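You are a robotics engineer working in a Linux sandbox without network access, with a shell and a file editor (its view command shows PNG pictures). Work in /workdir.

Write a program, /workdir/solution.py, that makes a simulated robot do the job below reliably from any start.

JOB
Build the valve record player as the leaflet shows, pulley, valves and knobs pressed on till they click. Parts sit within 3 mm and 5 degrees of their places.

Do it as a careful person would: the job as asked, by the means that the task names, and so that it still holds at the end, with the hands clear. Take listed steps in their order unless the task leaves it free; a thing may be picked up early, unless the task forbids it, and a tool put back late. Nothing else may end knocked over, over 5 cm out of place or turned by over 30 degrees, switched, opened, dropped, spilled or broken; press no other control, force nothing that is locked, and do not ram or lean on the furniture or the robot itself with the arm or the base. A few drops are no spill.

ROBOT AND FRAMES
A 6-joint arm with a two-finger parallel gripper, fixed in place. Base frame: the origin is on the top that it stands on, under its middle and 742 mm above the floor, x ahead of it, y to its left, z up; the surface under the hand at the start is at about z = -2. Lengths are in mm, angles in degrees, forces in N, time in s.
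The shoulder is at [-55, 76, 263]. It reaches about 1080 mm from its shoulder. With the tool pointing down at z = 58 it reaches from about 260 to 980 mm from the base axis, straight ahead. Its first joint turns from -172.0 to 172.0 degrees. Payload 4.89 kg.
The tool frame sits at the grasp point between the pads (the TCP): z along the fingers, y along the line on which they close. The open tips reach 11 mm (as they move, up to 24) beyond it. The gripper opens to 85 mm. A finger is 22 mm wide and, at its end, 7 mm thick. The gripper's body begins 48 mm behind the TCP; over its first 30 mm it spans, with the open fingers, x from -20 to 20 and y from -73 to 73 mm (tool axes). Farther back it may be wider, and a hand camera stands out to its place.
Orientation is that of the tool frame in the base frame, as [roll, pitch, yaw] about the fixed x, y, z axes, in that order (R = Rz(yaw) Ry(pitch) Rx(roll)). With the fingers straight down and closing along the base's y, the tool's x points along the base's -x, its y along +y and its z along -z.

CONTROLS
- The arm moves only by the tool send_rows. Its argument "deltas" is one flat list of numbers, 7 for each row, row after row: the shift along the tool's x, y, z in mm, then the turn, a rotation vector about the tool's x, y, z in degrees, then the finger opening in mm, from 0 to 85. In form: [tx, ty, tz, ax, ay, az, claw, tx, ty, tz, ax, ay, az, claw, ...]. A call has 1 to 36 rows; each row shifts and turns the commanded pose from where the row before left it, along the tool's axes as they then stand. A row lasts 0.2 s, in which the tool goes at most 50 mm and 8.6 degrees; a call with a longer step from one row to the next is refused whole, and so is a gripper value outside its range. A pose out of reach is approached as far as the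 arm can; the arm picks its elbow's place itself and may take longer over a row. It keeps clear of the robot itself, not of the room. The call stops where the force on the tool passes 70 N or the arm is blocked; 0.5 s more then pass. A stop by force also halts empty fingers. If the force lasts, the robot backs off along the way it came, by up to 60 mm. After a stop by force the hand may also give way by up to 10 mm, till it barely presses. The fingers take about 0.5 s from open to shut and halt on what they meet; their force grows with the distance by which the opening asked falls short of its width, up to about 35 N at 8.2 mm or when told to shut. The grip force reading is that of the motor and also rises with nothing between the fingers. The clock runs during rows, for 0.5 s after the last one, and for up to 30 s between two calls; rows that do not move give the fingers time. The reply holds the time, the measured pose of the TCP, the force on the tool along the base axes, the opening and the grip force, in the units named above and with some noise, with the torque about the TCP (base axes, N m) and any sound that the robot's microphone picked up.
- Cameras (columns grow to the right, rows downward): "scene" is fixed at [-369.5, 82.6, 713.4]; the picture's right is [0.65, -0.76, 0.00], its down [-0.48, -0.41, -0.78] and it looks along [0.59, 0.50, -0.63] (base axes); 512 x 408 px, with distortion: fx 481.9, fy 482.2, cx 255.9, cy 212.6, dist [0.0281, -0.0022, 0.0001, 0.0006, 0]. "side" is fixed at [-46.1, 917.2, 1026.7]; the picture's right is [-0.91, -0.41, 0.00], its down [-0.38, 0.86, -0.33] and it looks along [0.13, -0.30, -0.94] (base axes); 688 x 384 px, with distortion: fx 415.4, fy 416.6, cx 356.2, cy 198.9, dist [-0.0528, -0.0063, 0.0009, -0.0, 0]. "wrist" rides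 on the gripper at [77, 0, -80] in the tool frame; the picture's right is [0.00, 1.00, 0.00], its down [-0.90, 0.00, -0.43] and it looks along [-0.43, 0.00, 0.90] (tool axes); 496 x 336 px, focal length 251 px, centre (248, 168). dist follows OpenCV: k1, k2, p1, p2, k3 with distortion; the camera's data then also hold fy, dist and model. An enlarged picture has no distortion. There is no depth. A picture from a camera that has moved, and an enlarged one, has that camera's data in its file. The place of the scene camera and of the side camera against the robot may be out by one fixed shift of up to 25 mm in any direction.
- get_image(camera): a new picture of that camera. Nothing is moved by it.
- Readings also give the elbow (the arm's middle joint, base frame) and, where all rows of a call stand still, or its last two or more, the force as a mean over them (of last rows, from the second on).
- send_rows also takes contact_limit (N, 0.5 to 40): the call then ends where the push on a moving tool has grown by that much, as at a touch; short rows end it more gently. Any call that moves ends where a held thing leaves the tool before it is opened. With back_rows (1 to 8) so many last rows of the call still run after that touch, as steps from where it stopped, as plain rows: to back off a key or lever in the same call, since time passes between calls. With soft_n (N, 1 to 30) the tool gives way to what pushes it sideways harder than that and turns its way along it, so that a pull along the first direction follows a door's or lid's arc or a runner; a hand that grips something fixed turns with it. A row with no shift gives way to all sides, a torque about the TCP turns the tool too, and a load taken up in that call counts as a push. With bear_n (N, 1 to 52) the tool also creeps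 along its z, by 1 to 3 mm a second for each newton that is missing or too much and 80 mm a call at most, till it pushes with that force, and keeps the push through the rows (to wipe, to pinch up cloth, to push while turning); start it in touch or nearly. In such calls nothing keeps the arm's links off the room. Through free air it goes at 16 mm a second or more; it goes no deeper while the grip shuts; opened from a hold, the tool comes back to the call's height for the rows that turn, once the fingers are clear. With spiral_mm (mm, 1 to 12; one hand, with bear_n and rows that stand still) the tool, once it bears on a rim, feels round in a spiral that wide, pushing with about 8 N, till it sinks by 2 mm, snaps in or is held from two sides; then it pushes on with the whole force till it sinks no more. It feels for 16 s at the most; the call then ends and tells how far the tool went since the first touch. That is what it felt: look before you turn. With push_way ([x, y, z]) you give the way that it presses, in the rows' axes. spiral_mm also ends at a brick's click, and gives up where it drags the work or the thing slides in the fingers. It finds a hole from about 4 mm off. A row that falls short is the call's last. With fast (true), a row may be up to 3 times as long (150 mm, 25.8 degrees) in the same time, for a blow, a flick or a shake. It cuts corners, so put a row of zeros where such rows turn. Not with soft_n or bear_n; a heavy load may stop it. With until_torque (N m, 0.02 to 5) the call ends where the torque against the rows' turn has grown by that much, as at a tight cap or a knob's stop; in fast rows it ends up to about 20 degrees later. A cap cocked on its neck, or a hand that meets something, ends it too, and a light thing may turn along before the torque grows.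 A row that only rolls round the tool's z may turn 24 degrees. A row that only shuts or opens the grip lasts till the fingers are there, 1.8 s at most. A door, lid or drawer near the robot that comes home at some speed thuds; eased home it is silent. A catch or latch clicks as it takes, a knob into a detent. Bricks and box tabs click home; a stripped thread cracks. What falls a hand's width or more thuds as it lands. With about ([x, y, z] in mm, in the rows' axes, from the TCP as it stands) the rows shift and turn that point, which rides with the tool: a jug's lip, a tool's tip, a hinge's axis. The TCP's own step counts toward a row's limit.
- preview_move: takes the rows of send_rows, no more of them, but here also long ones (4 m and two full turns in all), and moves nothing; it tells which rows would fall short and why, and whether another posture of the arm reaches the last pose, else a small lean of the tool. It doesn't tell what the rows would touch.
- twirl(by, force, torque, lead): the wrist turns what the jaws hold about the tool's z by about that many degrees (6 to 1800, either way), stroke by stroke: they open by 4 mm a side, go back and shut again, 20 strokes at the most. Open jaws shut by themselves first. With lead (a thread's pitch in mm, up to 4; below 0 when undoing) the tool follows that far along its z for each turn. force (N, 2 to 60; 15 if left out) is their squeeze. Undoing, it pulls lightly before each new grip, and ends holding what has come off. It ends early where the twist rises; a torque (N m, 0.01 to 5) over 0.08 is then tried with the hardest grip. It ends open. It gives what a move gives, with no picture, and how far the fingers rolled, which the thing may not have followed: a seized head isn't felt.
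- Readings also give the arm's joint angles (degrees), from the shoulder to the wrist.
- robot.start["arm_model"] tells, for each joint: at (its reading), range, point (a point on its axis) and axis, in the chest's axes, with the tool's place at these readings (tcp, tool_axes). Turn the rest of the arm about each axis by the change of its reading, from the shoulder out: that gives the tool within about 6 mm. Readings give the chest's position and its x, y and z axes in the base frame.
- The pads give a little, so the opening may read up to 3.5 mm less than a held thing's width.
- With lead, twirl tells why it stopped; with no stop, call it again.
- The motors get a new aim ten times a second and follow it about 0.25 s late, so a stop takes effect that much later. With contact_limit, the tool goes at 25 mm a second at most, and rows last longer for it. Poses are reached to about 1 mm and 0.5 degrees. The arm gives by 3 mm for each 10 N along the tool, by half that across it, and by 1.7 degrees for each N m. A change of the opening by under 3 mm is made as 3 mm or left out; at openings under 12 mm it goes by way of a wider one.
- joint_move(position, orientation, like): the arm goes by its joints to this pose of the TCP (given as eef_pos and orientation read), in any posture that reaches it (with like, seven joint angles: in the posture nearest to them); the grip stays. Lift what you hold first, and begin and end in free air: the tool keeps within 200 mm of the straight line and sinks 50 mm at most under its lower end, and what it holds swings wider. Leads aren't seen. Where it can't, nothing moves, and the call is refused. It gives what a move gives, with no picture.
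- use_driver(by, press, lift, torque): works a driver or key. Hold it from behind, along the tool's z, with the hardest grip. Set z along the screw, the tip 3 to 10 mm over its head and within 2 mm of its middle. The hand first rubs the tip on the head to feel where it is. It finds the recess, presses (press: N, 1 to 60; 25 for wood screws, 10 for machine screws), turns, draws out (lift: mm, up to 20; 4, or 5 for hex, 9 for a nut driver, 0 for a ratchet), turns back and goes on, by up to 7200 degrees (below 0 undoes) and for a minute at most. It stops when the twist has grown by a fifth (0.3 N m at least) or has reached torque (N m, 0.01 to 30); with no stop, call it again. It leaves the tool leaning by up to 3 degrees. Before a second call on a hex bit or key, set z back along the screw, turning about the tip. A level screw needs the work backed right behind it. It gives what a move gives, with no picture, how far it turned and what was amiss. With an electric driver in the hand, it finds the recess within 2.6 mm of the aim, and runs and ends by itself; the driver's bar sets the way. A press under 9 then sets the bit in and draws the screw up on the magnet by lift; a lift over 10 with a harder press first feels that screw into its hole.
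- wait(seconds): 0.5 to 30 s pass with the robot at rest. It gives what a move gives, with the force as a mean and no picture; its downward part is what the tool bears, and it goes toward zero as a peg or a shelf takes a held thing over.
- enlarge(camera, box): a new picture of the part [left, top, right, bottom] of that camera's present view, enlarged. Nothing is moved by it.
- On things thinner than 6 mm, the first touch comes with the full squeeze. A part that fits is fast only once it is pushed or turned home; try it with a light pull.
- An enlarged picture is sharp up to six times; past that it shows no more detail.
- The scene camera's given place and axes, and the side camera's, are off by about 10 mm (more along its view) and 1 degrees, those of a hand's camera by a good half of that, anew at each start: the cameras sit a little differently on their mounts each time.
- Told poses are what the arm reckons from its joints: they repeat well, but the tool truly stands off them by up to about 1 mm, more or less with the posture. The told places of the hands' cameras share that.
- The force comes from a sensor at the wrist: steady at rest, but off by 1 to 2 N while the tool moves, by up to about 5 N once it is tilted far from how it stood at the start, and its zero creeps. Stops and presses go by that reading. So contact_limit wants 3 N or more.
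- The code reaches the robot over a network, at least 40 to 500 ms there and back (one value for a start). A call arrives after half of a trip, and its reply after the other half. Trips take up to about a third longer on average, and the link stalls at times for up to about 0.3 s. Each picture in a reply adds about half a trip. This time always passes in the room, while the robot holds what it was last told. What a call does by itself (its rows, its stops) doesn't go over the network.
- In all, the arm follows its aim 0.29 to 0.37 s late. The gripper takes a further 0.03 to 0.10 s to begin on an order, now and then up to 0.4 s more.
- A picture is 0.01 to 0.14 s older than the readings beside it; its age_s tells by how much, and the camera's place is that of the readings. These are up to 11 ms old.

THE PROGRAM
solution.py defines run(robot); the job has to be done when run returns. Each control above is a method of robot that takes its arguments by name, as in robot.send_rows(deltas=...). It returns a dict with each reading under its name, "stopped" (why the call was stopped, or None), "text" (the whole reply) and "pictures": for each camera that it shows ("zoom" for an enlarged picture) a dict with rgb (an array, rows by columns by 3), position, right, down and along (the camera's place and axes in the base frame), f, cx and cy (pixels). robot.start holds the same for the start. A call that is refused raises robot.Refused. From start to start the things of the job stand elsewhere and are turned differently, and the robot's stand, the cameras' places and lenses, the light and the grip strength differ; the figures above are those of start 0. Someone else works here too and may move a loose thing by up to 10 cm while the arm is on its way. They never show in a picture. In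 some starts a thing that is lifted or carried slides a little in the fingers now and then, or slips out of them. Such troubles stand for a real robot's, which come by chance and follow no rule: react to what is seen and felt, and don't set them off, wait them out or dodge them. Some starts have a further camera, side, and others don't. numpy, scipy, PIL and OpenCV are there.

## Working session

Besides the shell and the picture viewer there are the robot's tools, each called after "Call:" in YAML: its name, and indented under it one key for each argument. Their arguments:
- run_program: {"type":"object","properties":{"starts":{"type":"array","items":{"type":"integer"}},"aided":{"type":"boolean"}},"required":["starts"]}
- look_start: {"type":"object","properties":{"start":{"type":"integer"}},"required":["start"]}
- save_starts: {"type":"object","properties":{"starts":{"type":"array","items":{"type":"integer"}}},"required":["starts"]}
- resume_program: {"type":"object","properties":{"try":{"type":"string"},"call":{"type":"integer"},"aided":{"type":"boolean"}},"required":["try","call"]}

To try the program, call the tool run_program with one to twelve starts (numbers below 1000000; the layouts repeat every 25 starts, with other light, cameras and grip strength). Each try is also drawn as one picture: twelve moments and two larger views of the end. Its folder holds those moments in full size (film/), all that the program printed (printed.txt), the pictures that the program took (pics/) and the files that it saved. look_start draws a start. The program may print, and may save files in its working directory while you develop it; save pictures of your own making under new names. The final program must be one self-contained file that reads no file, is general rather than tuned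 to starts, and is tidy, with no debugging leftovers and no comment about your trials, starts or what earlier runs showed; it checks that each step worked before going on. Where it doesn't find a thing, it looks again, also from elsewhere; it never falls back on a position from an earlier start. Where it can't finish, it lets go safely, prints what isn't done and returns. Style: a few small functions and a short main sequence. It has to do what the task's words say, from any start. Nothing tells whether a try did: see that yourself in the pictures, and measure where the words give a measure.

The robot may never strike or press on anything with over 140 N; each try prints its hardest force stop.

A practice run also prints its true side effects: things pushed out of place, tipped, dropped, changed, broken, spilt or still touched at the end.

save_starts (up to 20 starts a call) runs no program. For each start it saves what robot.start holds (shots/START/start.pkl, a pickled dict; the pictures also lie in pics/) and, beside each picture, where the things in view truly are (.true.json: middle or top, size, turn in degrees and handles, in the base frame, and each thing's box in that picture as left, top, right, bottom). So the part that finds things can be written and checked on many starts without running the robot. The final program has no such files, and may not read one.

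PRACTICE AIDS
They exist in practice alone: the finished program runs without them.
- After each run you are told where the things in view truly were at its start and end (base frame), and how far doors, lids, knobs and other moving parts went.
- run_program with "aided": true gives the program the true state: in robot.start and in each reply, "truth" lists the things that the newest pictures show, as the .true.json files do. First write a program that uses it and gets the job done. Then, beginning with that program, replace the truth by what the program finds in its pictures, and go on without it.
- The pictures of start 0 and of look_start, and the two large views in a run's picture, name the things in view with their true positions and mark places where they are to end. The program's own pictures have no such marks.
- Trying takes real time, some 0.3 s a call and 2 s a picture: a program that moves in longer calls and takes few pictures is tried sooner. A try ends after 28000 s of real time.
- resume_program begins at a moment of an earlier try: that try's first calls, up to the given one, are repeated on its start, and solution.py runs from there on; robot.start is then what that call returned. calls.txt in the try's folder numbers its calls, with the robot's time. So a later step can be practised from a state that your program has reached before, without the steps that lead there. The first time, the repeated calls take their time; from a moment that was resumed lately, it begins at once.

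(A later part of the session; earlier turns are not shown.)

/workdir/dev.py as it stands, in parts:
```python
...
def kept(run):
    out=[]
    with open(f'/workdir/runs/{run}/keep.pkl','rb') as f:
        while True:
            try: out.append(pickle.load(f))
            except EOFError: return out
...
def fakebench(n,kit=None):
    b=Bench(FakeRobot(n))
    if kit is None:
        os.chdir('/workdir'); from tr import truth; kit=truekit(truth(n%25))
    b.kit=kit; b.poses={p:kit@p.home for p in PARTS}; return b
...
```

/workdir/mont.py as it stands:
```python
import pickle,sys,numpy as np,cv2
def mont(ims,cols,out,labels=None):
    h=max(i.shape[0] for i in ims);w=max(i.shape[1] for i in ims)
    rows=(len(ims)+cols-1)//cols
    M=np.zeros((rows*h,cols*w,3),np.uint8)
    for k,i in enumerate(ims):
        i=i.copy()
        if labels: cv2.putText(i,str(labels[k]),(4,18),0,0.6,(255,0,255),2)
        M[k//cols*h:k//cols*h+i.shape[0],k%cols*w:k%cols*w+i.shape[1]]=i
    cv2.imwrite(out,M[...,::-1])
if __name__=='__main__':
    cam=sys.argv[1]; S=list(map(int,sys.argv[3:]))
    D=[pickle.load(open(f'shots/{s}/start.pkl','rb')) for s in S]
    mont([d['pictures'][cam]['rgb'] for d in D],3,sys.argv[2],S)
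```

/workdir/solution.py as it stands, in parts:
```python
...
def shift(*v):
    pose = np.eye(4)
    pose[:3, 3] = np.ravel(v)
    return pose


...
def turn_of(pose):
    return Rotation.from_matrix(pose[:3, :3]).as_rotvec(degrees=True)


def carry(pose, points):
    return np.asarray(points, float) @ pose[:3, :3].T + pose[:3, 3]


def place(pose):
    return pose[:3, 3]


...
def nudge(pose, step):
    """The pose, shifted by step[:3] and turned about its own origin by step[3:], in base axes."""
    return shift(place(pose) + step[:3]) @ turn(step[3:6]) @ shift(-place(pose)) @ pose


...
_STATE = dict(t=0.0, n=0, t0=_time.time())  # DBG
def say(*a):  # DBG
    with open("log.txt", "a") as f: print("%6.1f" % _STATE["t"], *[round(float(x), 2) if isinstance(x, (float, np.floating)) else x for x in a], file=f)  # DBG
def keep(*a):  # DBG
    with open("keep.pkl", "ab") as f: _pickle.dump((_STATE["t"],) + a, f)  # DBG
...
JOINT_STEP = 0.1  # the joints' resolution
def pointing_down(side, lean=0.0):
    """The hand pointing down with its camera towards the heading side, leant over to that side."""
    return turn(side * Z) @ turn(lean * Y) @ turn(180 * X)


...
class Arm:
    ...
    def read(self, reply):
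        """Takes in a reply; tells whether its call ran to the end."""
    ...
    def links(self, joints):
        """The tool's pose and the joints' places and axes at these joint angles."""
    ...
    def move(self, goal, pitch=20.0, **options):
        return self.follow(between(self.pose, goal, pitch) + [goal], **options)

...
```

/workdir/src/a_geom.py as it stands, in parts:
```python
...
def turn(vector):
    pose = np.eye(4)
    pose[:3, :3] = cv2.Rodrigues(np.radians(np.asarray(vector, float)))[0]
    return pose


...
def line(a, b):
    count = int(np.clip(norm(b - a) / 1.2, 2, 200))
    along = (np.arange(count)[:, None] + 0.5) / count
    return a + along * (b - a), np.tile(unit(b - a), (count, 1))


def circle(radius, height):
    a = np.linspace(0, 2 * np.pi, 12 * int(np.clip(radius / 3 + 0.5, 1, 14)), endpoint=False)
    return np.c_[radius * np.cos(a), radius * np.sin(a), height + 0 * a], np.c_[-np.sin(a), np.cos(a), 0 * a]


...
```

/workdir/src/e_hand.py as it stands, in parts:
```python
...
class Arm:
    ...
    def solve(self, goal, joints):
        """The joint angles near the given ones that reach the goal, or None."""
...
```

```bash
cd /workdir && sed -n '134,191p;297,348p' runs/012_start0/log.txt | cut -c1-230; grep -n "entered\|left" runs/012_start0/log.txt | cut -c1-120
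```

```text
 170.0 plan motor pulley cost 6.4 w 16.0 tip [0.  0.  1.5] short 0 (0, 0) (0, 30) depth 11 tilt 0
 172.0     . [272.  660.9 112.6] [ 0.11  0.6  -0.22] 30.4 0.1 
 176.0     . [ 67.4 290.1  93.8] [0.3 0.7 0.6] 30.4 0.1 
 176.0   view 35 motor pulley 0.8 real 208
 176.0    off [ 384.79 -177.6    35.  ] [0.15 0.02 0.  ]
 177.2     . [ 69.7 289.   79.7] [0.4 0.6 0.5] 30.4 0.1 
 178.9     . [ 68.9 288.9  61.1] [-0.3  0.2  0.6] 30.4 0.1 
 179.9     . [ 68.8 288.8  60.1] [-0.1  0.1  0.3] 30.4 0.0 
 179.9       aim [ 0.31  0.31 -0.14  0.28 -0.32  0.13] [0.23 0.25 0.86]
 181.0     . [ 68.3 289.6  60.9] [0.4 0.1 0.6] 30.4 0.2 
 181.0       aim [ 0.23  0.25  0.86 -0.09  0.11  0.13] [ 0.73 -0.55  0.06]
 182.1     . [ 69.7 289.3  60.8] [0.2 0.1 0.7] 30.4 0.1 
 182.1       aim [ 0.73 -0.55  0.06 -0.09  0.11  0.13] [-0.67 -0.25  0.16]
 183.4     . [ 69.6 289.2  60.9] [0.4  0.38 0.42] 16.0 27.1 
 183.4    in hand [-0.06  0.41 -0.  ] [ 0.    0.02 -0.  ] 0.63 free [ 0.64  0.38 -0.78] [-0.   -0.48 -0.  ] 0.69
 183.4   view 36 held motor pulley 0.63 real 214
 189.8     . [364.8 743.1 114.1] [0.1 0.7 0.3] 16.0 27.8 
 189.8    in hand [ 0.32  0.11 -0.  ] [ 0.    0.01 -0.  ] 0.69 free [ 0.77  0.07 -0.49] [-0.    0.06 -0.  ] 0.73
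 189.8   view 37 held motor pulley 0.69 real 220
 191.0     . [364.5 743.3  99.4] [-0.3  0.4  0.6] 16.0 27.9 
 191.0       aim [  0.19   0.4  -14.7   -0.16   0.33  -0.  ] [ 0.8   0.16 -0.01]
 192.1     . [365.2 744.   99.2] [-0.2  0.5  0.8] 16.0 27.3 
 192.1       aim [ 0.8   0.16 -0.01 -0.25 -0.38  0.  ] [-0.04 -0.37  0.2 ]
 193.2     . [365.2 744.1  99.3] [0.  0.7 0.6] 16.0 27.4 
 193.2       aim [-0.04 -0.37  0.2   0.15 -0.07 -0.  ] [-0.04 -0.47  0.1 ]
 194.3     . [365.4 742.5  96.3] [0.5 1.6 3.4] 16.0 27.3 
 194.3       aim [-0.04 -0.47 -4.9   0.15 -0.07 -0.  ] [-0.39  0.96 -1.9 ]
 194.3    entered 1.6 [0.5 1.6 3.4]
 195.4     . [365.  742.7  98.1] [0.1 0.7 0.2] 16.0 26.9 
 213.4     . [364.3 742.3  86.9] [-0.61  0.66  7.64] 16.0 27.2  the tool went since the first touch: [-0.9, -0.9, -0.8]
 214.5     . [363.8 741.9  87. ] [3.5 2.9 9.6] 16.0 27.6 
 214.5    left [-1.33 -1.67  0.1 ] [3.5 2.9 9.6]
 216.6     . [363.8 741.8  87. ] [0.39 0.66 0.94] 22.8 0.1 
 217.9     . [362.3 741.  103.8] [ 0.   0.3 -0.2] 22.8 0.1 
 217.9   view 38 motor pulley 0.7 real 331
 217.9    off [-88.09  86.7   61.  ] [0.48 0.44 0.  ]
 219.4     . [362.3 741.  103.7] [ 0.21  0.31 -0.2 ] 0.0 27.6 
 222.1     . [365. 743. 107.] [0.2 0.2 0.9] 0.0 27.5 
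 223.2     . [364.8 742.8 101.9] [0.2 0.4 0. ] 0.0 27.7 
 223.2       aim [-0.31  0.19 -5.82  0.3  -0.02 -0.07] [-0.28  0.24 -0.72]
 224.3     . [363.9 743.7 100.9] [ 0.1 -0.1  0.9] 0.0 27.9 
 224.3       aim [-0.28  0.24 -0.72 -0.07  0.41  0.43] [ 0.9  -0.69  0.28]
 225.4     . [364.9 742.9 101. ] [-0.5  0.2  0.6] 0.0 27.5 
 225.4       aim [ 0.9  -0.69  0.28 -0.12 -0.29 -0.07] [-0.1   0.11  0.18]
 226.5     . [365.  742.7  98. ] [-0.4  0.1  0.4] 0.0 28.0 
 227.6     . [365.1 742.9  97.9] [-0.5 -0.4  4.1] 0.0 24.9 
 228.6     . [364.9 742.9  97.8] [0.  0.2 9.1] 0.0 25.4 
 229.7     . [365.2 743.1  97.7] [-1.1 -1.1 15.2] 0.0 24.8 
 230.8     . [365.5 743.1  97.6] [-2.7 -1.6 20.5] 0.0 25.0 
 231.9     . [365.4 743.7  96.8] [-2.6 -4.3 25.5] 0.0 28.5  heard: snap
 233.0     . [365.5 743.5  96.8] [-2.9 -2.2 30.2] 0.0 24.5 
 234.1     . [365.7 743.7  96.7] [-3.4 -3.4 36. ] 0.0 25.1 
 235.1     . [365.7 743.8  96.7] [-2.8 -3.6 41.2] 0.0 24.9 
 236.2     . [365.8 743.9  96.7] [-3.9 -5.4 47.1] 0.0 25.2 
 237.3     . [365.8 743.8  96.7] [-3.3 -5.3 52.1] 0.0 25.0 
 238.4     . [365.9 743.9  96.6] [-3.9 -6.8 58. ] 0.0 25.1 
 238.4    pressed 0 [-3.9 -6.8 58. ] [ 1.22  0.84 -0.58]
 240.1     . [363.6 741.  126. ] [-0.6  0.4 -0.3] 0.0 27.5 
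 364.8 plan radio valve cost 5.1 w 22.0 tip [0.  0.  9.5] short 0 (0, 0) (0, 0) depth 8 tilt 0
 367.7     . [273.9 660.9 130.9] [ 0.11  0.55 -0.14] 35.9 0.1 
 370.6     . [287.2 404.  136.6] [-0.1  0.7  0.7] 35.9 0.2 
 370.6   view 51 radio valve 0.62 real 612
 370.6    off [254.55  32.19  27.  ] [-0.23  0.21  0.  ]
 371.9     . [287.7 405.2 121. ] [0.4 0.2 1. ] 35.9 0.2 
 375.4     . [286.9 405.4  61.3] [0.4 0.1 1. ] 35.9 0.1 
 376.5     . [287.  405.4  60.3] [0.  0.1 1. ] 35.9 0.1 
 376.5       aim [ 0.32 -0.52 -0.53 -0.01 -0.1   0.13] [ 0.22 -0.52  0.47]
 377.6     . [287.6 404.5  61.3] [ 0.2 -0.1  1. ] 35.9 0.1 
 377.6       aim [ 0.22 -0.52  0.47 -0.01 -0.1   0.13] [-0.38  0.38 -0.53]
 378.6     . [286.3 404.7  60.2] [0.  0.4 0.9] 35.9 0.0 
 378.6       aim [-0.38  0.38 -0.53 -0.01 -0.1   0.13] [0.75 0.02 0.57]
 379.9     . [286.3 404.7  60.3] [0.21 0.67 1.42] 22.4 28.1 
 379.9    in hand [0.29 0.05 0.  ] [ 0.   -0.07 -0.  ] 0.61 free [-0.02  0.05 -0.24] [ 0.01 -1.08 -0.  ] 0.61
 379.9   view 52 held radio valve 0.61 real 622
 383.6     . [359.2 480.6 102.3] [0.3 0.6 0.2] 22.4 28.3 
 383.6    in hand [-0.08  0.18 -0.  ] [ 0.01 -0.   -0.01] 0.54 free [-0.51  0.18  0.39] [ 0.01 -0.45 -0.01] 0.59
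 383.6   view 53 held radio valve 0.54 real 632
 385.0     . [357.9 480.9  91.7] [-0.1  0.8  0.7] 22.4 27.5 
 385.0       aim [ -0.95   0.02 -10.5   -0.21  -0.32  -0.01] [ 0.13 -0.03  0.1 ]
 386.1     . [358.2 481.2  88.8] [-0.8 -0.1  5.9] 22.4 28.5 
 386.1       aim [ 0.13 -0.03 -4.9   0.21  0.05 -0.01] [-0.17 -0.33 -2.  ]
 386.1    entered 1.5 [-0.8 -0.1  5.9]
 387.1     . [358.1 481.3  89.9] [0.5 0.8 1.1] 22.4 28.6 
 396.6     . [358.4 480.6  86.3] [-0.44  0.96  8.38] 22.4 28.1 stopped in row 8: it sank and bears again, or is held from two sides; the commanded pose is now the measured one the tool went since the first touch: [0.0, -0.7, -3.3]
 397.9     . [358.4 480.7  86.1] [-2.7 -1.4 12.8] 22.4 28.3 
 397.9    left [ 0.34 -0.04  3.8 ] [-2.7 -1.4 12.8]
 399.6     . [358.3 480.7  86.1] [-0.22  0.48  0.78] 29.3 0.1 
 401.3     . [358.4 480.6 153.1] [0.  0.4 0.4] 29.3 0.1 
 401.3   view 54 radio valve 0.53 real 707
 401.3    off [173.72 100.81  49.  ] [ 0.12  2.41 -0.  ]
 403.1     . [358.4 480.6 153. ] [-0.19  0.5   0.1 ] 0.0 27.6 
 405.1     . [360.9 480.5 145.8] [-0.01  0.58  0.83] 0.0 27.1 
 406.2     . [361.7 481.  139.7] [0.3 0.8 3.5] 0.0 27.7 
 406.2       aim [ 0.24  0.43 -6.63  0.09 -0.11  0.03] [-0.74 -0.22 -0.53]
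 407.3     . [360.4 481.3 139.6] [ 0.7 -0.1  3.8] 0.0 25.1 
 407.3       aim [-0.74 -0.22 -0.53 -0.28  0.32  0.03] [ 0.7  -0.37 -0.43]
 408.4     . [361.3 480.4 139.6] [-0.4  0.4  3.9] 0.0 25.0 
 408.4       aim [ 0.7  -0.37 -0.43  0.1  -0.01  0.03] [-0.16  0.53 -0.43]
 409.4     . [361.9 481.1 139.5] [-0.1  0.2  9.6] 0.0 25.4 
 410.5     . [362.3 481.1 138.2] [0.3 1.1 8.8] 0.0 25.2 
 411.6     . [362.  481.6 135.3] [-2.3  0.1 14.3] 0.0 24.9  heard: snap
 412.7     . [361.4 482.2 135.1] [-2.9 -0.3 21. ] 0.0 24.8 
 413.8     . [360.9 481.8 134.8] [-4.  -0.1 27.8] 0.0 25.1 
 414.9     . [361.  482.4 134.8] [-5.9 -0.3 33.1] 0.0 24.6 
 415.9     . [360.9 482.5 134.7] [-5.8 -1.1 39.6] 0.0 25.0 
 417.0     . [360.8 482.6 134.8] [-7.  -2.3 47.1] 0.0 24.6 
 418.1     . [360.  482.6 134.7] [-8.2 -2.5 54.3] 0.0 25.7 
 419.2     . [359.3 482.4 134.3] [-10.8  -3.6  62.4] 0.0 24.5 
 419.2    pressed 0 [-10.8  -3.6  62.4] [-1.79  1.51 -0.87]
 420.7     . [359.6 479.6 163.1] [-0.2  0.9 -0.3] 0.0 27.3 
93: 119.5    entered 3.42 [-0.1  0.5 -0.5]
95: 122.0    left [ 0.07 -0.26 -0.02] [-0.5 -0.1  2.7]
127: 165.0    entered 4.21 [ 0.6  0.4 -0.4]
129: 167.2    left [-0.52  0.44 -0.11] [0.2 0.6 0.2]
161: 194.3    entered 1.6 [0.5 1.6 3.4]
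165: 214.5    left [-1.33 -1.67  0.1 ] [3.5 2.9 9.6]
219: 277.2    entered 4.45 [0.1 0.2 0.3]
221: 279.7    left [-0.11 -0.75  0.25] [ 0.1 -0.3  0.3]
254: 307.5    entered 1.79 [ 0.  -1.3  3.4]
258: 316.9    left [ 0.3  -1.   -0.89] [0.1 0.7 0.8]
290: 358.9    entered 3.25 [ 0.2  0.7 -2.7]
292: 362.2    left [-0.09 -0.21 -0.25] [-0.2 -0.1 -0.4]
320: 386.1    entered 1.5 [-0.8 -0.1  5.9]
324: 397.9    left [ 0.34 -0.04  3.8 ] [-2.7 -1.4 12.8]
376: 443.7    entered 1.5 [-0.8  0.7  4.8]
380: 451.8    left [-0.63 -0.29  4.1 ] [-1.8 -1.3 12.8]
428: 495.7    entered 1.4 [-0.1  0.6  5.4]
432: 508.2    left [-0.14 -0.23  3.8 ] [-2.5 -1.5 12.8]
483: 549.4    entered 3.11 [0.3 1.6 1.1]
485: 551.1    left [0.09 0.33 1.19] [-0.4 -0.2  5.4]
526: 587.6    entered 1.61 [-0.3  1.3  3.7]
530: 595.9    left [-1.09  0.41  1.09] [-0.1  0.5  5.7]
581: 640.0    entered 3.41 [-0.2  1.   0.9]
583: 642.0    left [ 0.65 -0.07  0.09] [0.2 0.9 1.6]
611: 667.4    entered 3.61 [0.9 1.7 1.5]
613: 669.4    left [0.18 0.04 0.29] [2.6 2.6 2.7]
645: 697.1    entered 3.9 [-0.2  0.9  0.5]
647: 699.0    left [0.36 0.38 0.3 ] [-0.5  0.7  3.1]
673: 720.3    entered 3.22 [-0.3  0.4  0.9]
675: 722.0    left [0.26 0.29 0.28] [-0.2  0.4  3.8]
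707: 748.4    entered 3.45 [-0.7  0.9 -1.6]
709: 750.2    left [ 0.25  0.14 -1.05] [-0.9  1.1 -1.1]
```

```bash
cd /workdir && cat exp/e5.py | head -40; cat > exp/e6.py <<'E'
def run(robot):
    arm=Arm(robot); rng=np.random.default_rng(0)
    base=shift(300,700,250)@pointing_down(170)
    arm.move(base,45)
    point=24*Z
    weights = np.array([1, 1, 0.6, 0.5, 0.5, 0.4])
    for mode in 'rows','joint':
        res=[]; t0=_STATE['t']; r0=_time.time()
        for k in range(30):
            goal=shift(rng.uniform(-5,5,3))@base
            miss = np.r_[carry(goal, point) - carry(arm.pose, point), turn_of(goal @ inv(arm.pose))]
            pose, points, axes = arm.links(arm.joints)
            steps = JOINT_STEP * np.c_[np.radians(np.cross(axes, carry(pose, point) - points)), axes]
            counts = np.linalg.lstsq(steps.T, miss, rcond=0.005)[0].round()
            cc=counts + list(product((0, -1, 1), repeat=len(counts)))
            moves = cc @ steps
            i=norm((moves - miss) * weights, axis=1).argmin()
            to=nudge(arm.pose @ shift(point), moves[i]) @ shift(-point)
            j0=arm.joints
            if mode=='rows': arm.move(to)
            else: arm.read(robot.joint_move(position=place(to).tolist(),orientation=Rotation.from_matrix(to[:3,:3]).as_euler('xyz',degrees=True).tolist(),like=arm.joints.tolist()))
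            say(mode,(arm.joints-j0)/0.1-cc[i],carry(goal, point) - carry(arm.pose, point))
            res.append((norm(carry(goal,point)-carry(to,point)),norm(carry(goal, point) - carry(arm.pose, point))))
        print(mode,np.array(res).T.round(1),_STATE['t']-t0,_time.time()-r0)
E
cat src/[a-y]_*.py exp/e6.py > solution.py
```

```text
def run(robot):
    arm=Arm(robot); cmd=[arm.pose]
    def go(*goals,pitch=40,**o):
        P=[cmd[0]]
        for g in goals: P+=between(P[-1],g,pitch)
        arm.read(robot.send_rows(deltas=rows_through(P,arm.claw),**o)); cmd[0]=P[-1]
    arm.grip(0)
    G=shift(300,700,100)@pointing_down(180); go(G)
    r=unit(np.array([240,700,0.])); t=np.cross(Z,r); B=np.array([t,r,Z])
    def off(): return B@(place(arm.pose)-place(G))
    for k,d in enumerate(B):
        out=[]
        for s in list(range(1,9))+list(range(7,-1,-1)):
            go(shift(d*.4*s)@G); out.append(off()[k])
        print('ramp',k,np.round(out,1))
    for name,pre,pitch in (('t4',[4*t],40),('tr4z',[4*t+4*r+4*Z],40),('slow',[4*t+4*r+4*Z],1.5),('z10',[10*Z],40),('both',[4*t+4*r+4*Z,-3*t-3*r-3*Z],40)):
        out=[]
        for s in range(7):
            g=shift((t+r*.7+Z*.4)*.3*s)@G
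            go(*[shift(p)@g for p in pre]); go(g,pitch=pitch); out.append(B@(place(arm.pose)-place(g)))
        print(name,*np.round(out,1).T)
    go(shift(300,700,73)@pointing_down(180))
    for f in (20,40):
        arm.follow([arm.pose]*8,bear_n=f,push_way=[0,0,1]); print(f,place(arm.pose),arm.force)
    arm.follow([arm.pose]*3); print(place(arm.pose),arm.force)
    arm.move(raised(arm.pose,10)); print(place(arm.pose),arm.force)
    arm.follow([arm.pose]*3); print(place(arm.pose),arm.force)
    arm.move(raised(arm.pose,10)); print(place(arm.pose),arm.force)
```

Call:
run_program:
  starts: [0]
  aided: true

```text
start 0: the program ran to its end; ended at 62 s after 61 calls; force stops 0; side effects: none; picture: runs/013_start0/film.png
truly, at the start (base frame, mm): main bearing middle [-8.0, 359.0, 13.0], turned 18.0 degrees; spindle hub middle [139.0, 284.0, 45.0], turned -94.0 degrees; drive motor middle [74.0, 354.0, 60.0], turned -94.0 degrees; vinyl single middle [345.0, 902.0, 48.0], turned -94.0 degrees; idler wheel middle [148.0, 414.0, 41.0], turned -94.0 degrees; arm pillar middle [358.0, 400.0, 49.0], turned -94.0 degrees; platter middle [158.0, 914.0, 34.0], turned -94.0 degrees; record weight middle [209.0, 279.0, 45.0], turned -94.0 degrees; tone arm middle [103.0, 632.0, 29.0], turned -4.0 degrees; arm rest middle [353.0, 335.0, 50.0], turned -94.0 degrees; counterweight middle [349.0, 270.0, 42.0], turned -94.0 degrees; motor pulley middle [70.0, 289.0, 41.0], turned -94.0 degrees; radio valve middle [288.0, 404.0, 58.0], turned -94.0 degrees; radio valve middle [283.0, 339.0, 58.0], turned -94.0 degrees; radio valve middle [279.0, 275.0, 58.0], turned -94.0 degrees; control knob middle [218.0, 409.0, 43.0], turned -94.0 degrees
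truly, at the end (base frame, mm): main bearing middle [-8.0, 359.0, 13.0], turned 18.0 degrees; spindle hub middle [139.0, 284.0, 45.0], turned -94.0 degrees; drive motor middle [74.0, 354.0, 60.0], turned -94.0 degrees; vinyl single middle [345.0, 902.0, 48.0], turned -94.0 degrees; idler wheel middle [148.0, 414.0, 41.0], turned -94.0 degrees; arm pillar middle [358.0, 400.0, 49.0], turned -94.0 degrees; platter middle [158.0, 914.0, 34.0], turned -94.0 degrees; record weight middle [209.0, 279.0, 45.0], turned -94.0 degrees; tone arm middle [103.0, 632.0, 29.0], turned -4.0 degrees; arm rest middle [353.0, 335.0, 50.0], turned -94.0 degrees; counterweight middle [349.0, 270.0, 42.0], turned -94.0 degrees; motor pulley middle [70.0, 289.0, 41.0], turned -94.0 degrees; radio valve middle [288.0, 404.0, 58.0], turned -94.0 degrees; radio valve middle [283.0, 339.0, 58.0], turned -94.0 degrees; radio valve middle [279.0, 275.0, 58.0], turned -94.0 degrees; control knob middle [218.0, 409.0, 43.0], turned -94.0 degrees
rows [[0.3 0.2 0.4 0.2 0.2 0.2 0.1 0.2 0.1 0.2 0.2 0.3 0.2 0.3 0.2 0.3 0.2 0.4 0.2 0.3 0.3 0.4 0.2 0.3 0.3 0.1 0.2 0.3 0.2 0.2]
 [0.8 0.5 0.7 0.6 0.3 0.5 1.2 1.7 0.6 0.5 0.4 0.8 0.6 0.6 1.1 0.7 1.  1.  0.6 1.2 0.9 1.3 0.7 0.2 0.1 0.4 0.4 0.3 0.8 0.8]] 32.800000000000004 19.52162766456604
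joint [[0.2 0.1 0.1 0.1 0.3 0.2 0.3 0.3 0.3 0.1 0.1 0.2 0.3 0.2 0.2 0.2 0.2 0.4 0.2 0.2 0.2 0.4 0.3 0.1 0.3 0.3 0.2 0.2 0.4 0.3]
 [0.5 0.5 0.7 0.5 0.7 0.3 0.3 0.8 0.6 0.8 0.4 0.5 0.6 0.3 0.7 0.6 0.7 0.7 0.8 0.7 0.6 0.3 0.6 0.2 0.4 0.7 0.3 0.7 0.9 0.8]] 27.099999999999994 16.67244005203247
```

```bash
cd /workdir && grep -E " (rows|joint) " runs/013_start0/log.txt | awk 'NR%2==0' | cut -c8-120; ls runs/013_start0; head -5 runs/013_start0/calls.txt
```

```text
rows [ 0.  0.  0. -1. -1. -1. -0.] [0.31 0.33 0.23]
rows [-0.  1.  0. -4. -3.  4.  2.] [-0.55  0.    0.23]
rows [-0.  0.  0. -0.  0.  0.  1.] [0.4  0.22 0.11]
rows [-0. -0.  0. -0.  0. -1. -4.] [ 1.28 -0.1   1.17]
rows [ 1.  1.  0. -3. -4.  4.  2.] [0.01 0.3  0.4 ]
rows [-1.  0.  0.  1. -1.  0.  0.] [-0.14  0.75  0.  ]
rows [-1.  0.  0. -1. -1. -1. -0.] [-0.48  0.11 -0.38]
rows [ 0. -1.  0.  1. -0. -1. -0.] [-0.16  0.36 -0.57]
rows [-0.  0.  0.  0. -1.  0. -4.] [-0.67  0.66 -0.31]
rows [-1. -0.  0.  2.  2. -1.  0.] [0.9  0.1  0.82]
rows [ 0.  1.  0. -3. -3.  0.  1.] [ 0.04 -0.82 -0.98]
rows [-1.  1.  0. -1.  0. -1.  1.] [ 0.1  -0.22 -0.03]
rows [-1. -0.  0. -1. -1. -1. -0.] [-0.41 -0.01  0.15]
rows [-1. -1.  0.  0.  0. -2. -5.] [-0.18  0.09  0.16]
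rows [ 0.  1.  0. -2. -2.  0.  1.] [ 0.06 -0.66 -0.41]
joint [-1.  1.  0. -1.  0. -1.  0.] [-0.43  0.16  0.07]
joint [-1.  0.  0.  0.  1. -3.  1.] [-0.34 -0.15  0.32]
joint [-1.  0.  0.  1.  1. -1. -0.] [-0.27  0.12  0.11]
joint [ 0.  1.  0. -1. -0.  0.  1.] [-0.48 -0.02  0.66]
joint [ 0.  0.  0. -0.  1. -3. -1.] [ 0.1  -0.69 -0.33]
joint [-1.  1.  0. -2. -2. -1.  0.] [-0.44 -0.12 -0.18]
joint [-0.  0.  0. -1. -1. -2.  1.] [-0.28  0.05  0.04]
joint [-0. -0.  0.  1.  1. -2.  1.] [-0.03  0.27  0.57]
joint [0. 0. 0. 1. 2. 0. 1.] [0.38 0.18 0.55]
joint [-1. -0.  0.  0. -0. -1.  1.] [ 0.37  0.25 -0.6 ]
joint [ 0.  1.  0. -1. -2.  0.  1.] [-0.23  0.03 -0.17]
joint [-0.  1.  0. -1. -1.  0.  1.] [-0.16  0.   -0.  ]
joint [ 0. -0.  0. -0. -0. -2.  1.] [ 0.42 -0.15  0.53]
joint [ 0.  1.  0. -2. -2. -2.  1.] [-0.41 -0.55  0.03]
joint [ 0.  0.  0.  0. -1. -2.  1.] [0.33 0.15 0.68]
calls.txt
film
film.png
log.txt
pics
printed.txt
solution.py
1 1.9 s send_rows
2 3.0 s send_rows
3 4.1 s send_rows
4 5.2 s send_rows
5 6.2 s send_rows
```

```bash
cd /workdir && cat > exp/e6.py <<'E'
def run(robot):
    arm=Arm(robot); rng=np.random.default_rng(0)
    base=shift(300,700,250)@pointing_down(170)
    arm.move(base,45)
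    for k in range(120):
        to=nudge(base,np.r_[rng.uniform(-4,4,3),rng.uniform(-.5,.5,3)])
        p=place(to).round(1); o=Rotation.from_matrix(to[:3,:3]).as_euler('xyz',degrees=True).round(1)
        arm.read(robot.joint_move(position=p.tolist(),orientation=o.tolist(),like=arm.joints.tolist()))
        keep('j',p,o,arm.pose,arm.joints)
    raise SystemExit
E
sed -i 's/    raise SystemExit//' exp/e6.py; cat src/[a-y]_*.py exp/e6.py > solution.py
```

```text
(no output)
```

Call:
run_program:
  starts: [0]
  aided: true

```text
start 0: the program ran to its end; ended at 111 s after 121 calls; force stops 0; side effects: none; picture: runs/014_start0/film.png
truly, at the start (base frame, mm): main bearing middle [-8.0, 359.0, 13.0], turned 18.0 degrees; spindle hub middle [139.0, 284.0, 45.0], turned -94.0 degrees; drive motor middle [74.0, 354.0, 60.0], turned -94.0 degrees; vinyl single middle [345.0, 902.0, 48.0], turned -94.0 degrees; idler wheel middle [148.0, 414.0, 41.0], turned -94.0 degrees; arm pillar middle [358.0, 400.0, 49.0], turned -94.0 degrees; platter middle [158.0, 914.0, 34.0], turned -94.0 degrees; record weight middle [209.0, 279.0, 45.0], turned -94.0 degrees; tone arm middle [103.0, 632.0, 29.0], turned -4.0 degrees; arm rest middle [353.0, 335.0, 50.0], turned -94.0 degrees; counterweight middle [349.0, 270.0, 42.0], turned -94.0 degrees; motor pulley middle [70.0, 289.0, 41.0], turned -94.0 degrees; radio valve middle [288.0, 404.0, 58.0], turned -94.0 degrees; radio valve middle [283.0, 339.0, 58.0], turned -94.0 degrees; radio valve middle [279.0, 275.0, 58.0], turned -94.0 degrees; control knob middle [218.0, 409.0, 43.0], turned -94.0 degrees
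truly, at the end (base frame, mm): main bearing middle [-8.0, 359.0, 13.0], turned 18.0 degrees; spindle hub middle [139.0, 284.0, 45.0], turned -94.0 degrees; drive motor middle [74.0, 354.0, 60.0], turned -94.0 degrees; vinyl single middle [345.0, 902.0, 48.0], turned -94.0 degrees; idler wheel middle [148.0, 414.0, 41.0], turned -94.0 degrees; arm pillar middle [358.0, 400.0, 49.0], turned -94.0 degrees; platter middle [158.0, 914.0, 34.0], turned -94.0 degrees; record weight middle [209.0, 279.0, 45.0], turned -94.0 degrees; tone arm middle [103.0, 632.0, 29.0], turned -4.0 degrees; arm rest middle [353.0, 335.0, 50.0], turned -94.0 degrees; counterweight middle [349.0, 270.0, 42.0], turned -94.0 degrees; motor pulley middle [70.0, 289.0, 41.0], turned -94.0 degrees; radio valve middle [288.0, 404.0, 58.0], turned -94.0 degrees; radio valve middle [283.0, 339.0, 58.0], turned -94.0 degrees; radio valve middle [279.0, 275.0, 58.0], turned -94.0 degrees; control knob middle [218.0, 409.0, 43.0], turned -94.0 degrees
```

```bash
cd /workdir && cat > t.py <<'E'
from dev import *
b=fakebench(0); arm=b.arm
K=kept('014_start0')
J=np.array([e[5] for e in K])
for k in (0,1,3,4,5,6): print(k,*np.unique(J[:,k],return_counts=True))
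def ik(goal,j):
    for _ in range(8):
        pose,points,axes=arm.links(j)
        miss = np.r_[place(goal) - place(pose), 5 * turn_of(goal @ inv(pose))]
        slopes = np.c_[np.radians(np.cross(axes, place(pose) - points)), 5 * axes]
        j=j+np.linalg.solve(slopes @ slopes.T + 0.002 * np.eye(7), slopes @ miss)
    return j
C=np.array([ik(shift(e[2])@turn(Rotation.from_euler('xyz',e[3],degrees=True).as_rotvec(degrees=True)),e[5]) for e in K])
M=np.array([ik(e[4],e[5]) for e in K])
print('cmd-read',(C-J).mean(0),(C-J).std(0)); print('meas-read',(M-J).mean(0),(M-J).std(0))
print('pos',np.array([e[2]-place(e[4]) for e in K]).mean(0),np.array([e[2]-place(e[4]) for e in K]).std(0))
ims=[]
for k in (0,1,3,4,5,6):
    im=np.full((400,400,3),255,np.uint8); lo=C[:,k].min()-.3; s=400/(np.ptp(C[:,k])+.6); d=np.r_[0,np.diff(C[:,k])]
    for c,m,dd in zip(C[:,k],M[:,k],d): cv2.circle(im,(int((c-lo)*s),400-int((m-lo)*s)),2,(255,0,0) if dd>0 else (0,0,255),-1)
    cv2.line(im,(0,400),(400,0),(0,200,0)); cv2.putText(im,'%d span %.2f'%(k,400/s),(5,20),0,.6,(0,0,0)); ims.append(im)
mont(ims,3,'v/a.png')
E
python3 t.py
```

```text
0 [60.2 60.3 60.4 60.5 60.6 60.7 60.8 60.9 61.  61.1] [ 4  9 20 15 18 17 13 16  7  1]
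1 [35.6 35.7 35.8 35.9 36.  36.1 36.2 36.3 36.4 36.5 36.6 36.7 36.8 36.9 37.  37.1 37.2] [ 1  1  2  4  4  7 12 13 12 13 12  8 11 10  4  3  3]
3 [68.7 69.  69.1 69.2 69.3 69.4 69.5 69.6 69.7 69.8 69.9 70.  70.1 70.2 70.3 70.4 70.5 70.6 70.7 70.8 70.9 71.  71.1 71.2 71.3 71.4 71.5 71.7 71.9] [ 1  1  1  1  8  6  4  1  5  9  7 12  3  9  8 10  5  3  5  1  3  5  3  2  1  3  1  1  1]
4 [105.3 105.4 105.5 105.6 105.7 105.8 105.9 106.  106.1 106.2 106.3 106.4 106.5 106.6 106.7 106.8 106.9 107.  107.1 107.2 107.3 107.4 107.5 107.6 107.7 107.8 107.9 108.1] [ 1  1  3  2  1  2  4  4  6 12  9  9 10  4  6  3  8  6  5  5  2  5  1  3  3  1  3  1]
5 [89.3 89.4 89.5 89.6 89.7 89.8 89.9 90.  90.1 90.2 90.3 90.4 90.5] [ 2  4  8  3 14  9 22 15 12 11  5  9  6]
6 [69.8 70.  70.1 70.2 70.3 70.4 70.5 70.6 70.7 70.8 70.9 71.  71.1 71.2 71.3 71.4 71.5] [ 3  3  2  5  6 10 11  9 22 12 15  6  9  2  2  2  1]
cmd-read [-0.01 -0.01  0.    0.05  0.07 -0.01 -0.02] [0.06 0.09 0.   0.18 0.23 0.13 0.16]
meas-read [-0.   -0.    0.    0.03  0.04 -0.    0.01] [0.03 0.03 0.   0.05 0.06 0.04 0.04]
pos [0.02 0.03 0.08] [0.27 0.27 0.27]
```

View /workdir/v/a.png

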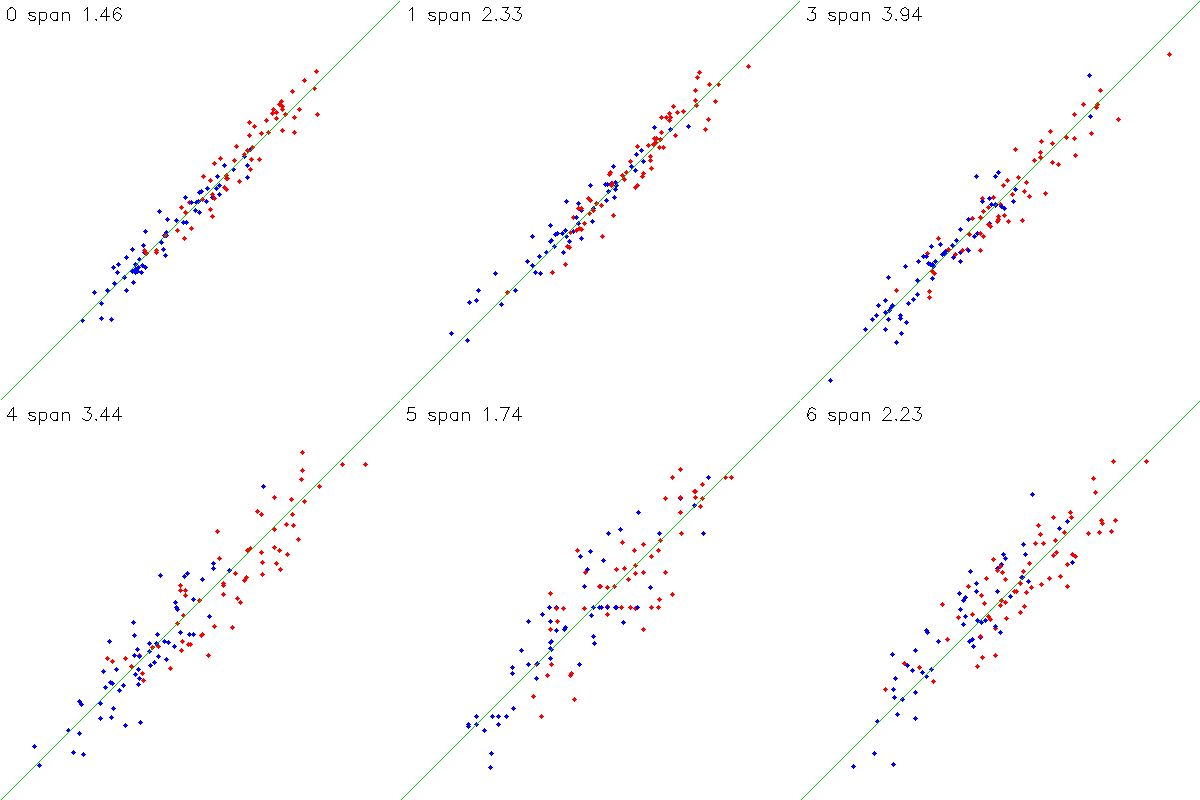

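```bash
cd /workdir && cat > t.py <<'E'
from dev import *
K=kept('014_start0')
for e in K[:14]: print(e[2],place(e[4]),e[3],Rotation.from_matrix(e[4][:3,:3]).as_euler('xyz',degrees=True))
P=np.array([place(e[4]) for e in K]); C=np.array([e[2] for e in K])
# periodicity search
best=[]
for f in np.arange(0.5,2.05,0.05):
  for az in range(0,180,2):
    for el in range(-88,91,2):
        d=np.array([np.cos(np.radians(el))*np.cos(np.radians(az)),np.cos(np.radians(el))*np.sin(np.radians(az)),np.sin(np.radians(el))])
        best.append((abs(np.exp(2j*np.pi*f*(P@d)).mean()),f,az,el))
print(np.array(sorted(best)[::-1][:8]))
print(np.abs(C-P).max(0))
D=np.diff(P,axis=0); print('delta periodic',[abs(np.exp(2j*np.pi*D[:,k]).mean()) for k in range(3)])
E
python3 t.py; grep "    \." runs/013_start0/log.txt | head -30 | cut -c14-36 | tr '\n' ' '
```

```text
[301.1 698.2 246.3] [301.  697.9 246.2] [-179.5   -0.2  170.4] [-179.3   -0.1  170.4]
[300.9 701.8 250.3] [301.1 701.9 250.6] [179.6  -0.4 169.5] [179.6  -0.6 169.4]
[302.9 696.3 251.8] [302.6 696.7 251.3] [-179.6   -0.3  170. ] [-179.7   -0.6  169.9]
[298.4 699.4 246.2] [297.8 699.5 246. ] [-179.6   -0.1  170.1] [-179.4   -0.1  169.9]
[300.9 699.1 254. ] [300.9 698.9 254.1] [179.6  -0.3 170.2] [179.8  -0.3 170.4]
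[301.5 699.1 247.1] [301.  699.1 246.7] [179.8  -0.1 169.8] [179.8  -0.3 169.9]
[299.9 703.1 253.5] [299.9 703.3 254. ] [-179.8   -0.   169.8] [-179.9    0.2  169.9]
[300.8 698.7 249.1] [300.8 698.5 249.1] [179.6   0.2 170.1] [179.7   0.4 169.9]
[296.7 702.7 252.3] [296.  702.3 252.3] [-179.7   -0.3  169.6] [-179.6   -0.3  169.5]
[298.7 697.2 249.6] [299.  697.2 249.4] [179.7   0.2 169.6] [179.6   0.2 169.5]
[299.2 697.6 246.7] [299.  697.2 246.3] [179.9   0.2 170.2] [179.7   0.2 170. ]
[297.6 703.5 248.9] [297.6 703.3 249.3] [-179.6   -0.1  170.4] [-179.9   -0.1  170.6]
[299.5 703.6 250. ] [299.2 703.1 250. ] [-179.9   -0.1  170.5] [-179.9   -0.1  170.5]
[303.6 699.7 252.1] [303.3 699.5 252.2] [-180.    -0.   170.3] [180.   -0.1 170.6]
[[  0.35   1.85  28.    30.  ]
 [  0.31   1.85  30.    30.  ]
 [  0.3    1.8   70.   -38.  ]
 [  0.29   1.75 176.    58.  ]
 [  0.29   1.3  138.    30.  ]
 [  0.29   0.75 152.    -6.  ]
 [  0.28   1.8   28.    30.  ]
 [  0.28   1.35 156.   -62.  ]]
[0.7 0.7 0.7]
delta periodic [np.float64(0.11909255181459381), np.float64(0.042649775981475506), np.float64(0.12801294452962209)]
[248.4 532.2 317.7] [ 0 [299.7 701.  250. ] [-0 [301.4 696.9 245.4] [-0 [294.9 702.8 253.9] [ 0 [301.  702.7 250.9] [ 0 [304.8 703.3 244.8] [0. [303.4 695.1 252.3] [-0 [296.4 703.4 250.3] [-0 [298.8 699.5 246.1] [-0 [295.  701.8 250.3] [ 0 [301.6 698.7 255.3] [ 0 [304.7 701.7 251.1] [0. [301.6 698.8 246.6] [ 0 [302.4 699.5 248.1] [-0 [300.  704.2 254.9] [ 0 [299.1 700.6 248.6] [-0 [300.4 699.3 248.6] [-0 [304.1 696.9 251.8] [-0 [295.7 703.8 252.1] [0. [298.1 703.1 245.9] [0. [298.3 696.7 250.1] [ 0 [302.1 697.2 244.7] [-0 [299.9 696.7 245.6] [-0 [300.8 698.8 252.7] [-0 [296.7 703.8 248.4] [-0 [296.  701.5 254.3] [-0 [299.2 704.5 250.1] [-0 [299.7 701.2 254.8] [ 0 [304.4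 699.9 252.8] [-0 [300.2 700.2 252.7] [0. 
```

```bash
cd /workdir && cat > t.py <<'E'
from dev import *
K=kept('014_start0')
P=np.array([place(e[4]) for e in K]); C=np.array([e[2] for e in K]); E=P-C
print([np.histogram(E[:,k],np.arange(-.75,.8,.1))[0] for k in range(3)])
g=np.arange(-2,2.01,.04); F=np.array(list(product(g[50:],g,g)))
for k in range(3):
    s=np.concatenate([np.abs(np.exp(2j*np.pi*f@C.T)@E[:,k])/len(E)/E[:,k].std() for f in np.array_split(F,50)]); i=s.argmax(); print(k,F[i],s[i])
D=np.array([np.r_[place(inv(a[4])@b[4]),turn_of(inv(a[4])@b[4])] for a,b in zip(K,K[1:])])
f=np.arange(.5,4,.005)
for k in range(6):
    s=np.abs(np.exp(2j*np.pi*f[:,None]*D[:,k]).mean(1)); print(k,f[s.argmax()],s.max())
E
python3 t.py; cat runs/01[01]_start0/printed.txt | head -12
```

```text
[array([ 1,  3,  3,  7, 11, 15, 15, 18, 12, 17,  9,  3,  4,  1,  1]), array([ 1,  3,  4,  5, 11, 16, 16, 20, 14, 11,  8,  6,  2,  3,  0]), array([ 2,  2,  8, 12,  7, 16, 18, 17, 12, 10,  9,  5,  1,  1,  0])]
0 [ 0.84 -1.52  0.24] 0.3193602724155841
1 [0.28 0.88 1.08] 0.33204636591892
2 [ 0.   -1.6   0.32] 0.30903766206580674
0 0.6400000000000001 0.15565272652186987
1 1.8700000000000012 0.18723160913398956
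2 1.9650000000000012 0.21569401436342148
3 2.735000000000002 0.513283979342852
4 2.600000000000002 0.48249892495045354
5 1.9800000000000013 0.8360406505386923
drive motor True False; main bearing True False; motor pulley True False; spindle hub True False; idler wheel True False; platter the hand did not get there
radio valve the hand did not get there
radio valve the radio valve lies where the hand cannot take it
radio valve the radio valve lies where the hand cannot take it
control knob the control knob lies where the hand cannot take it
control knob the control knob lies where the hand cannot take it
arm rest the arm rest lies where the hand cannot take it
arm pillar the arm pillar lies where the hand cannot take it
tone arm the tone arm lies where the hand cannot take it
counterweight the counterweight lies where the hand cannot take it
record weight the record weight lies where the hand cannot take it
ramp 0 [0.4 0.4 1.8 1.7 1.7 2.5 2.5 3.  3.  3.  2.4 1.6 1.7 1.7 0.4 0.5]
```

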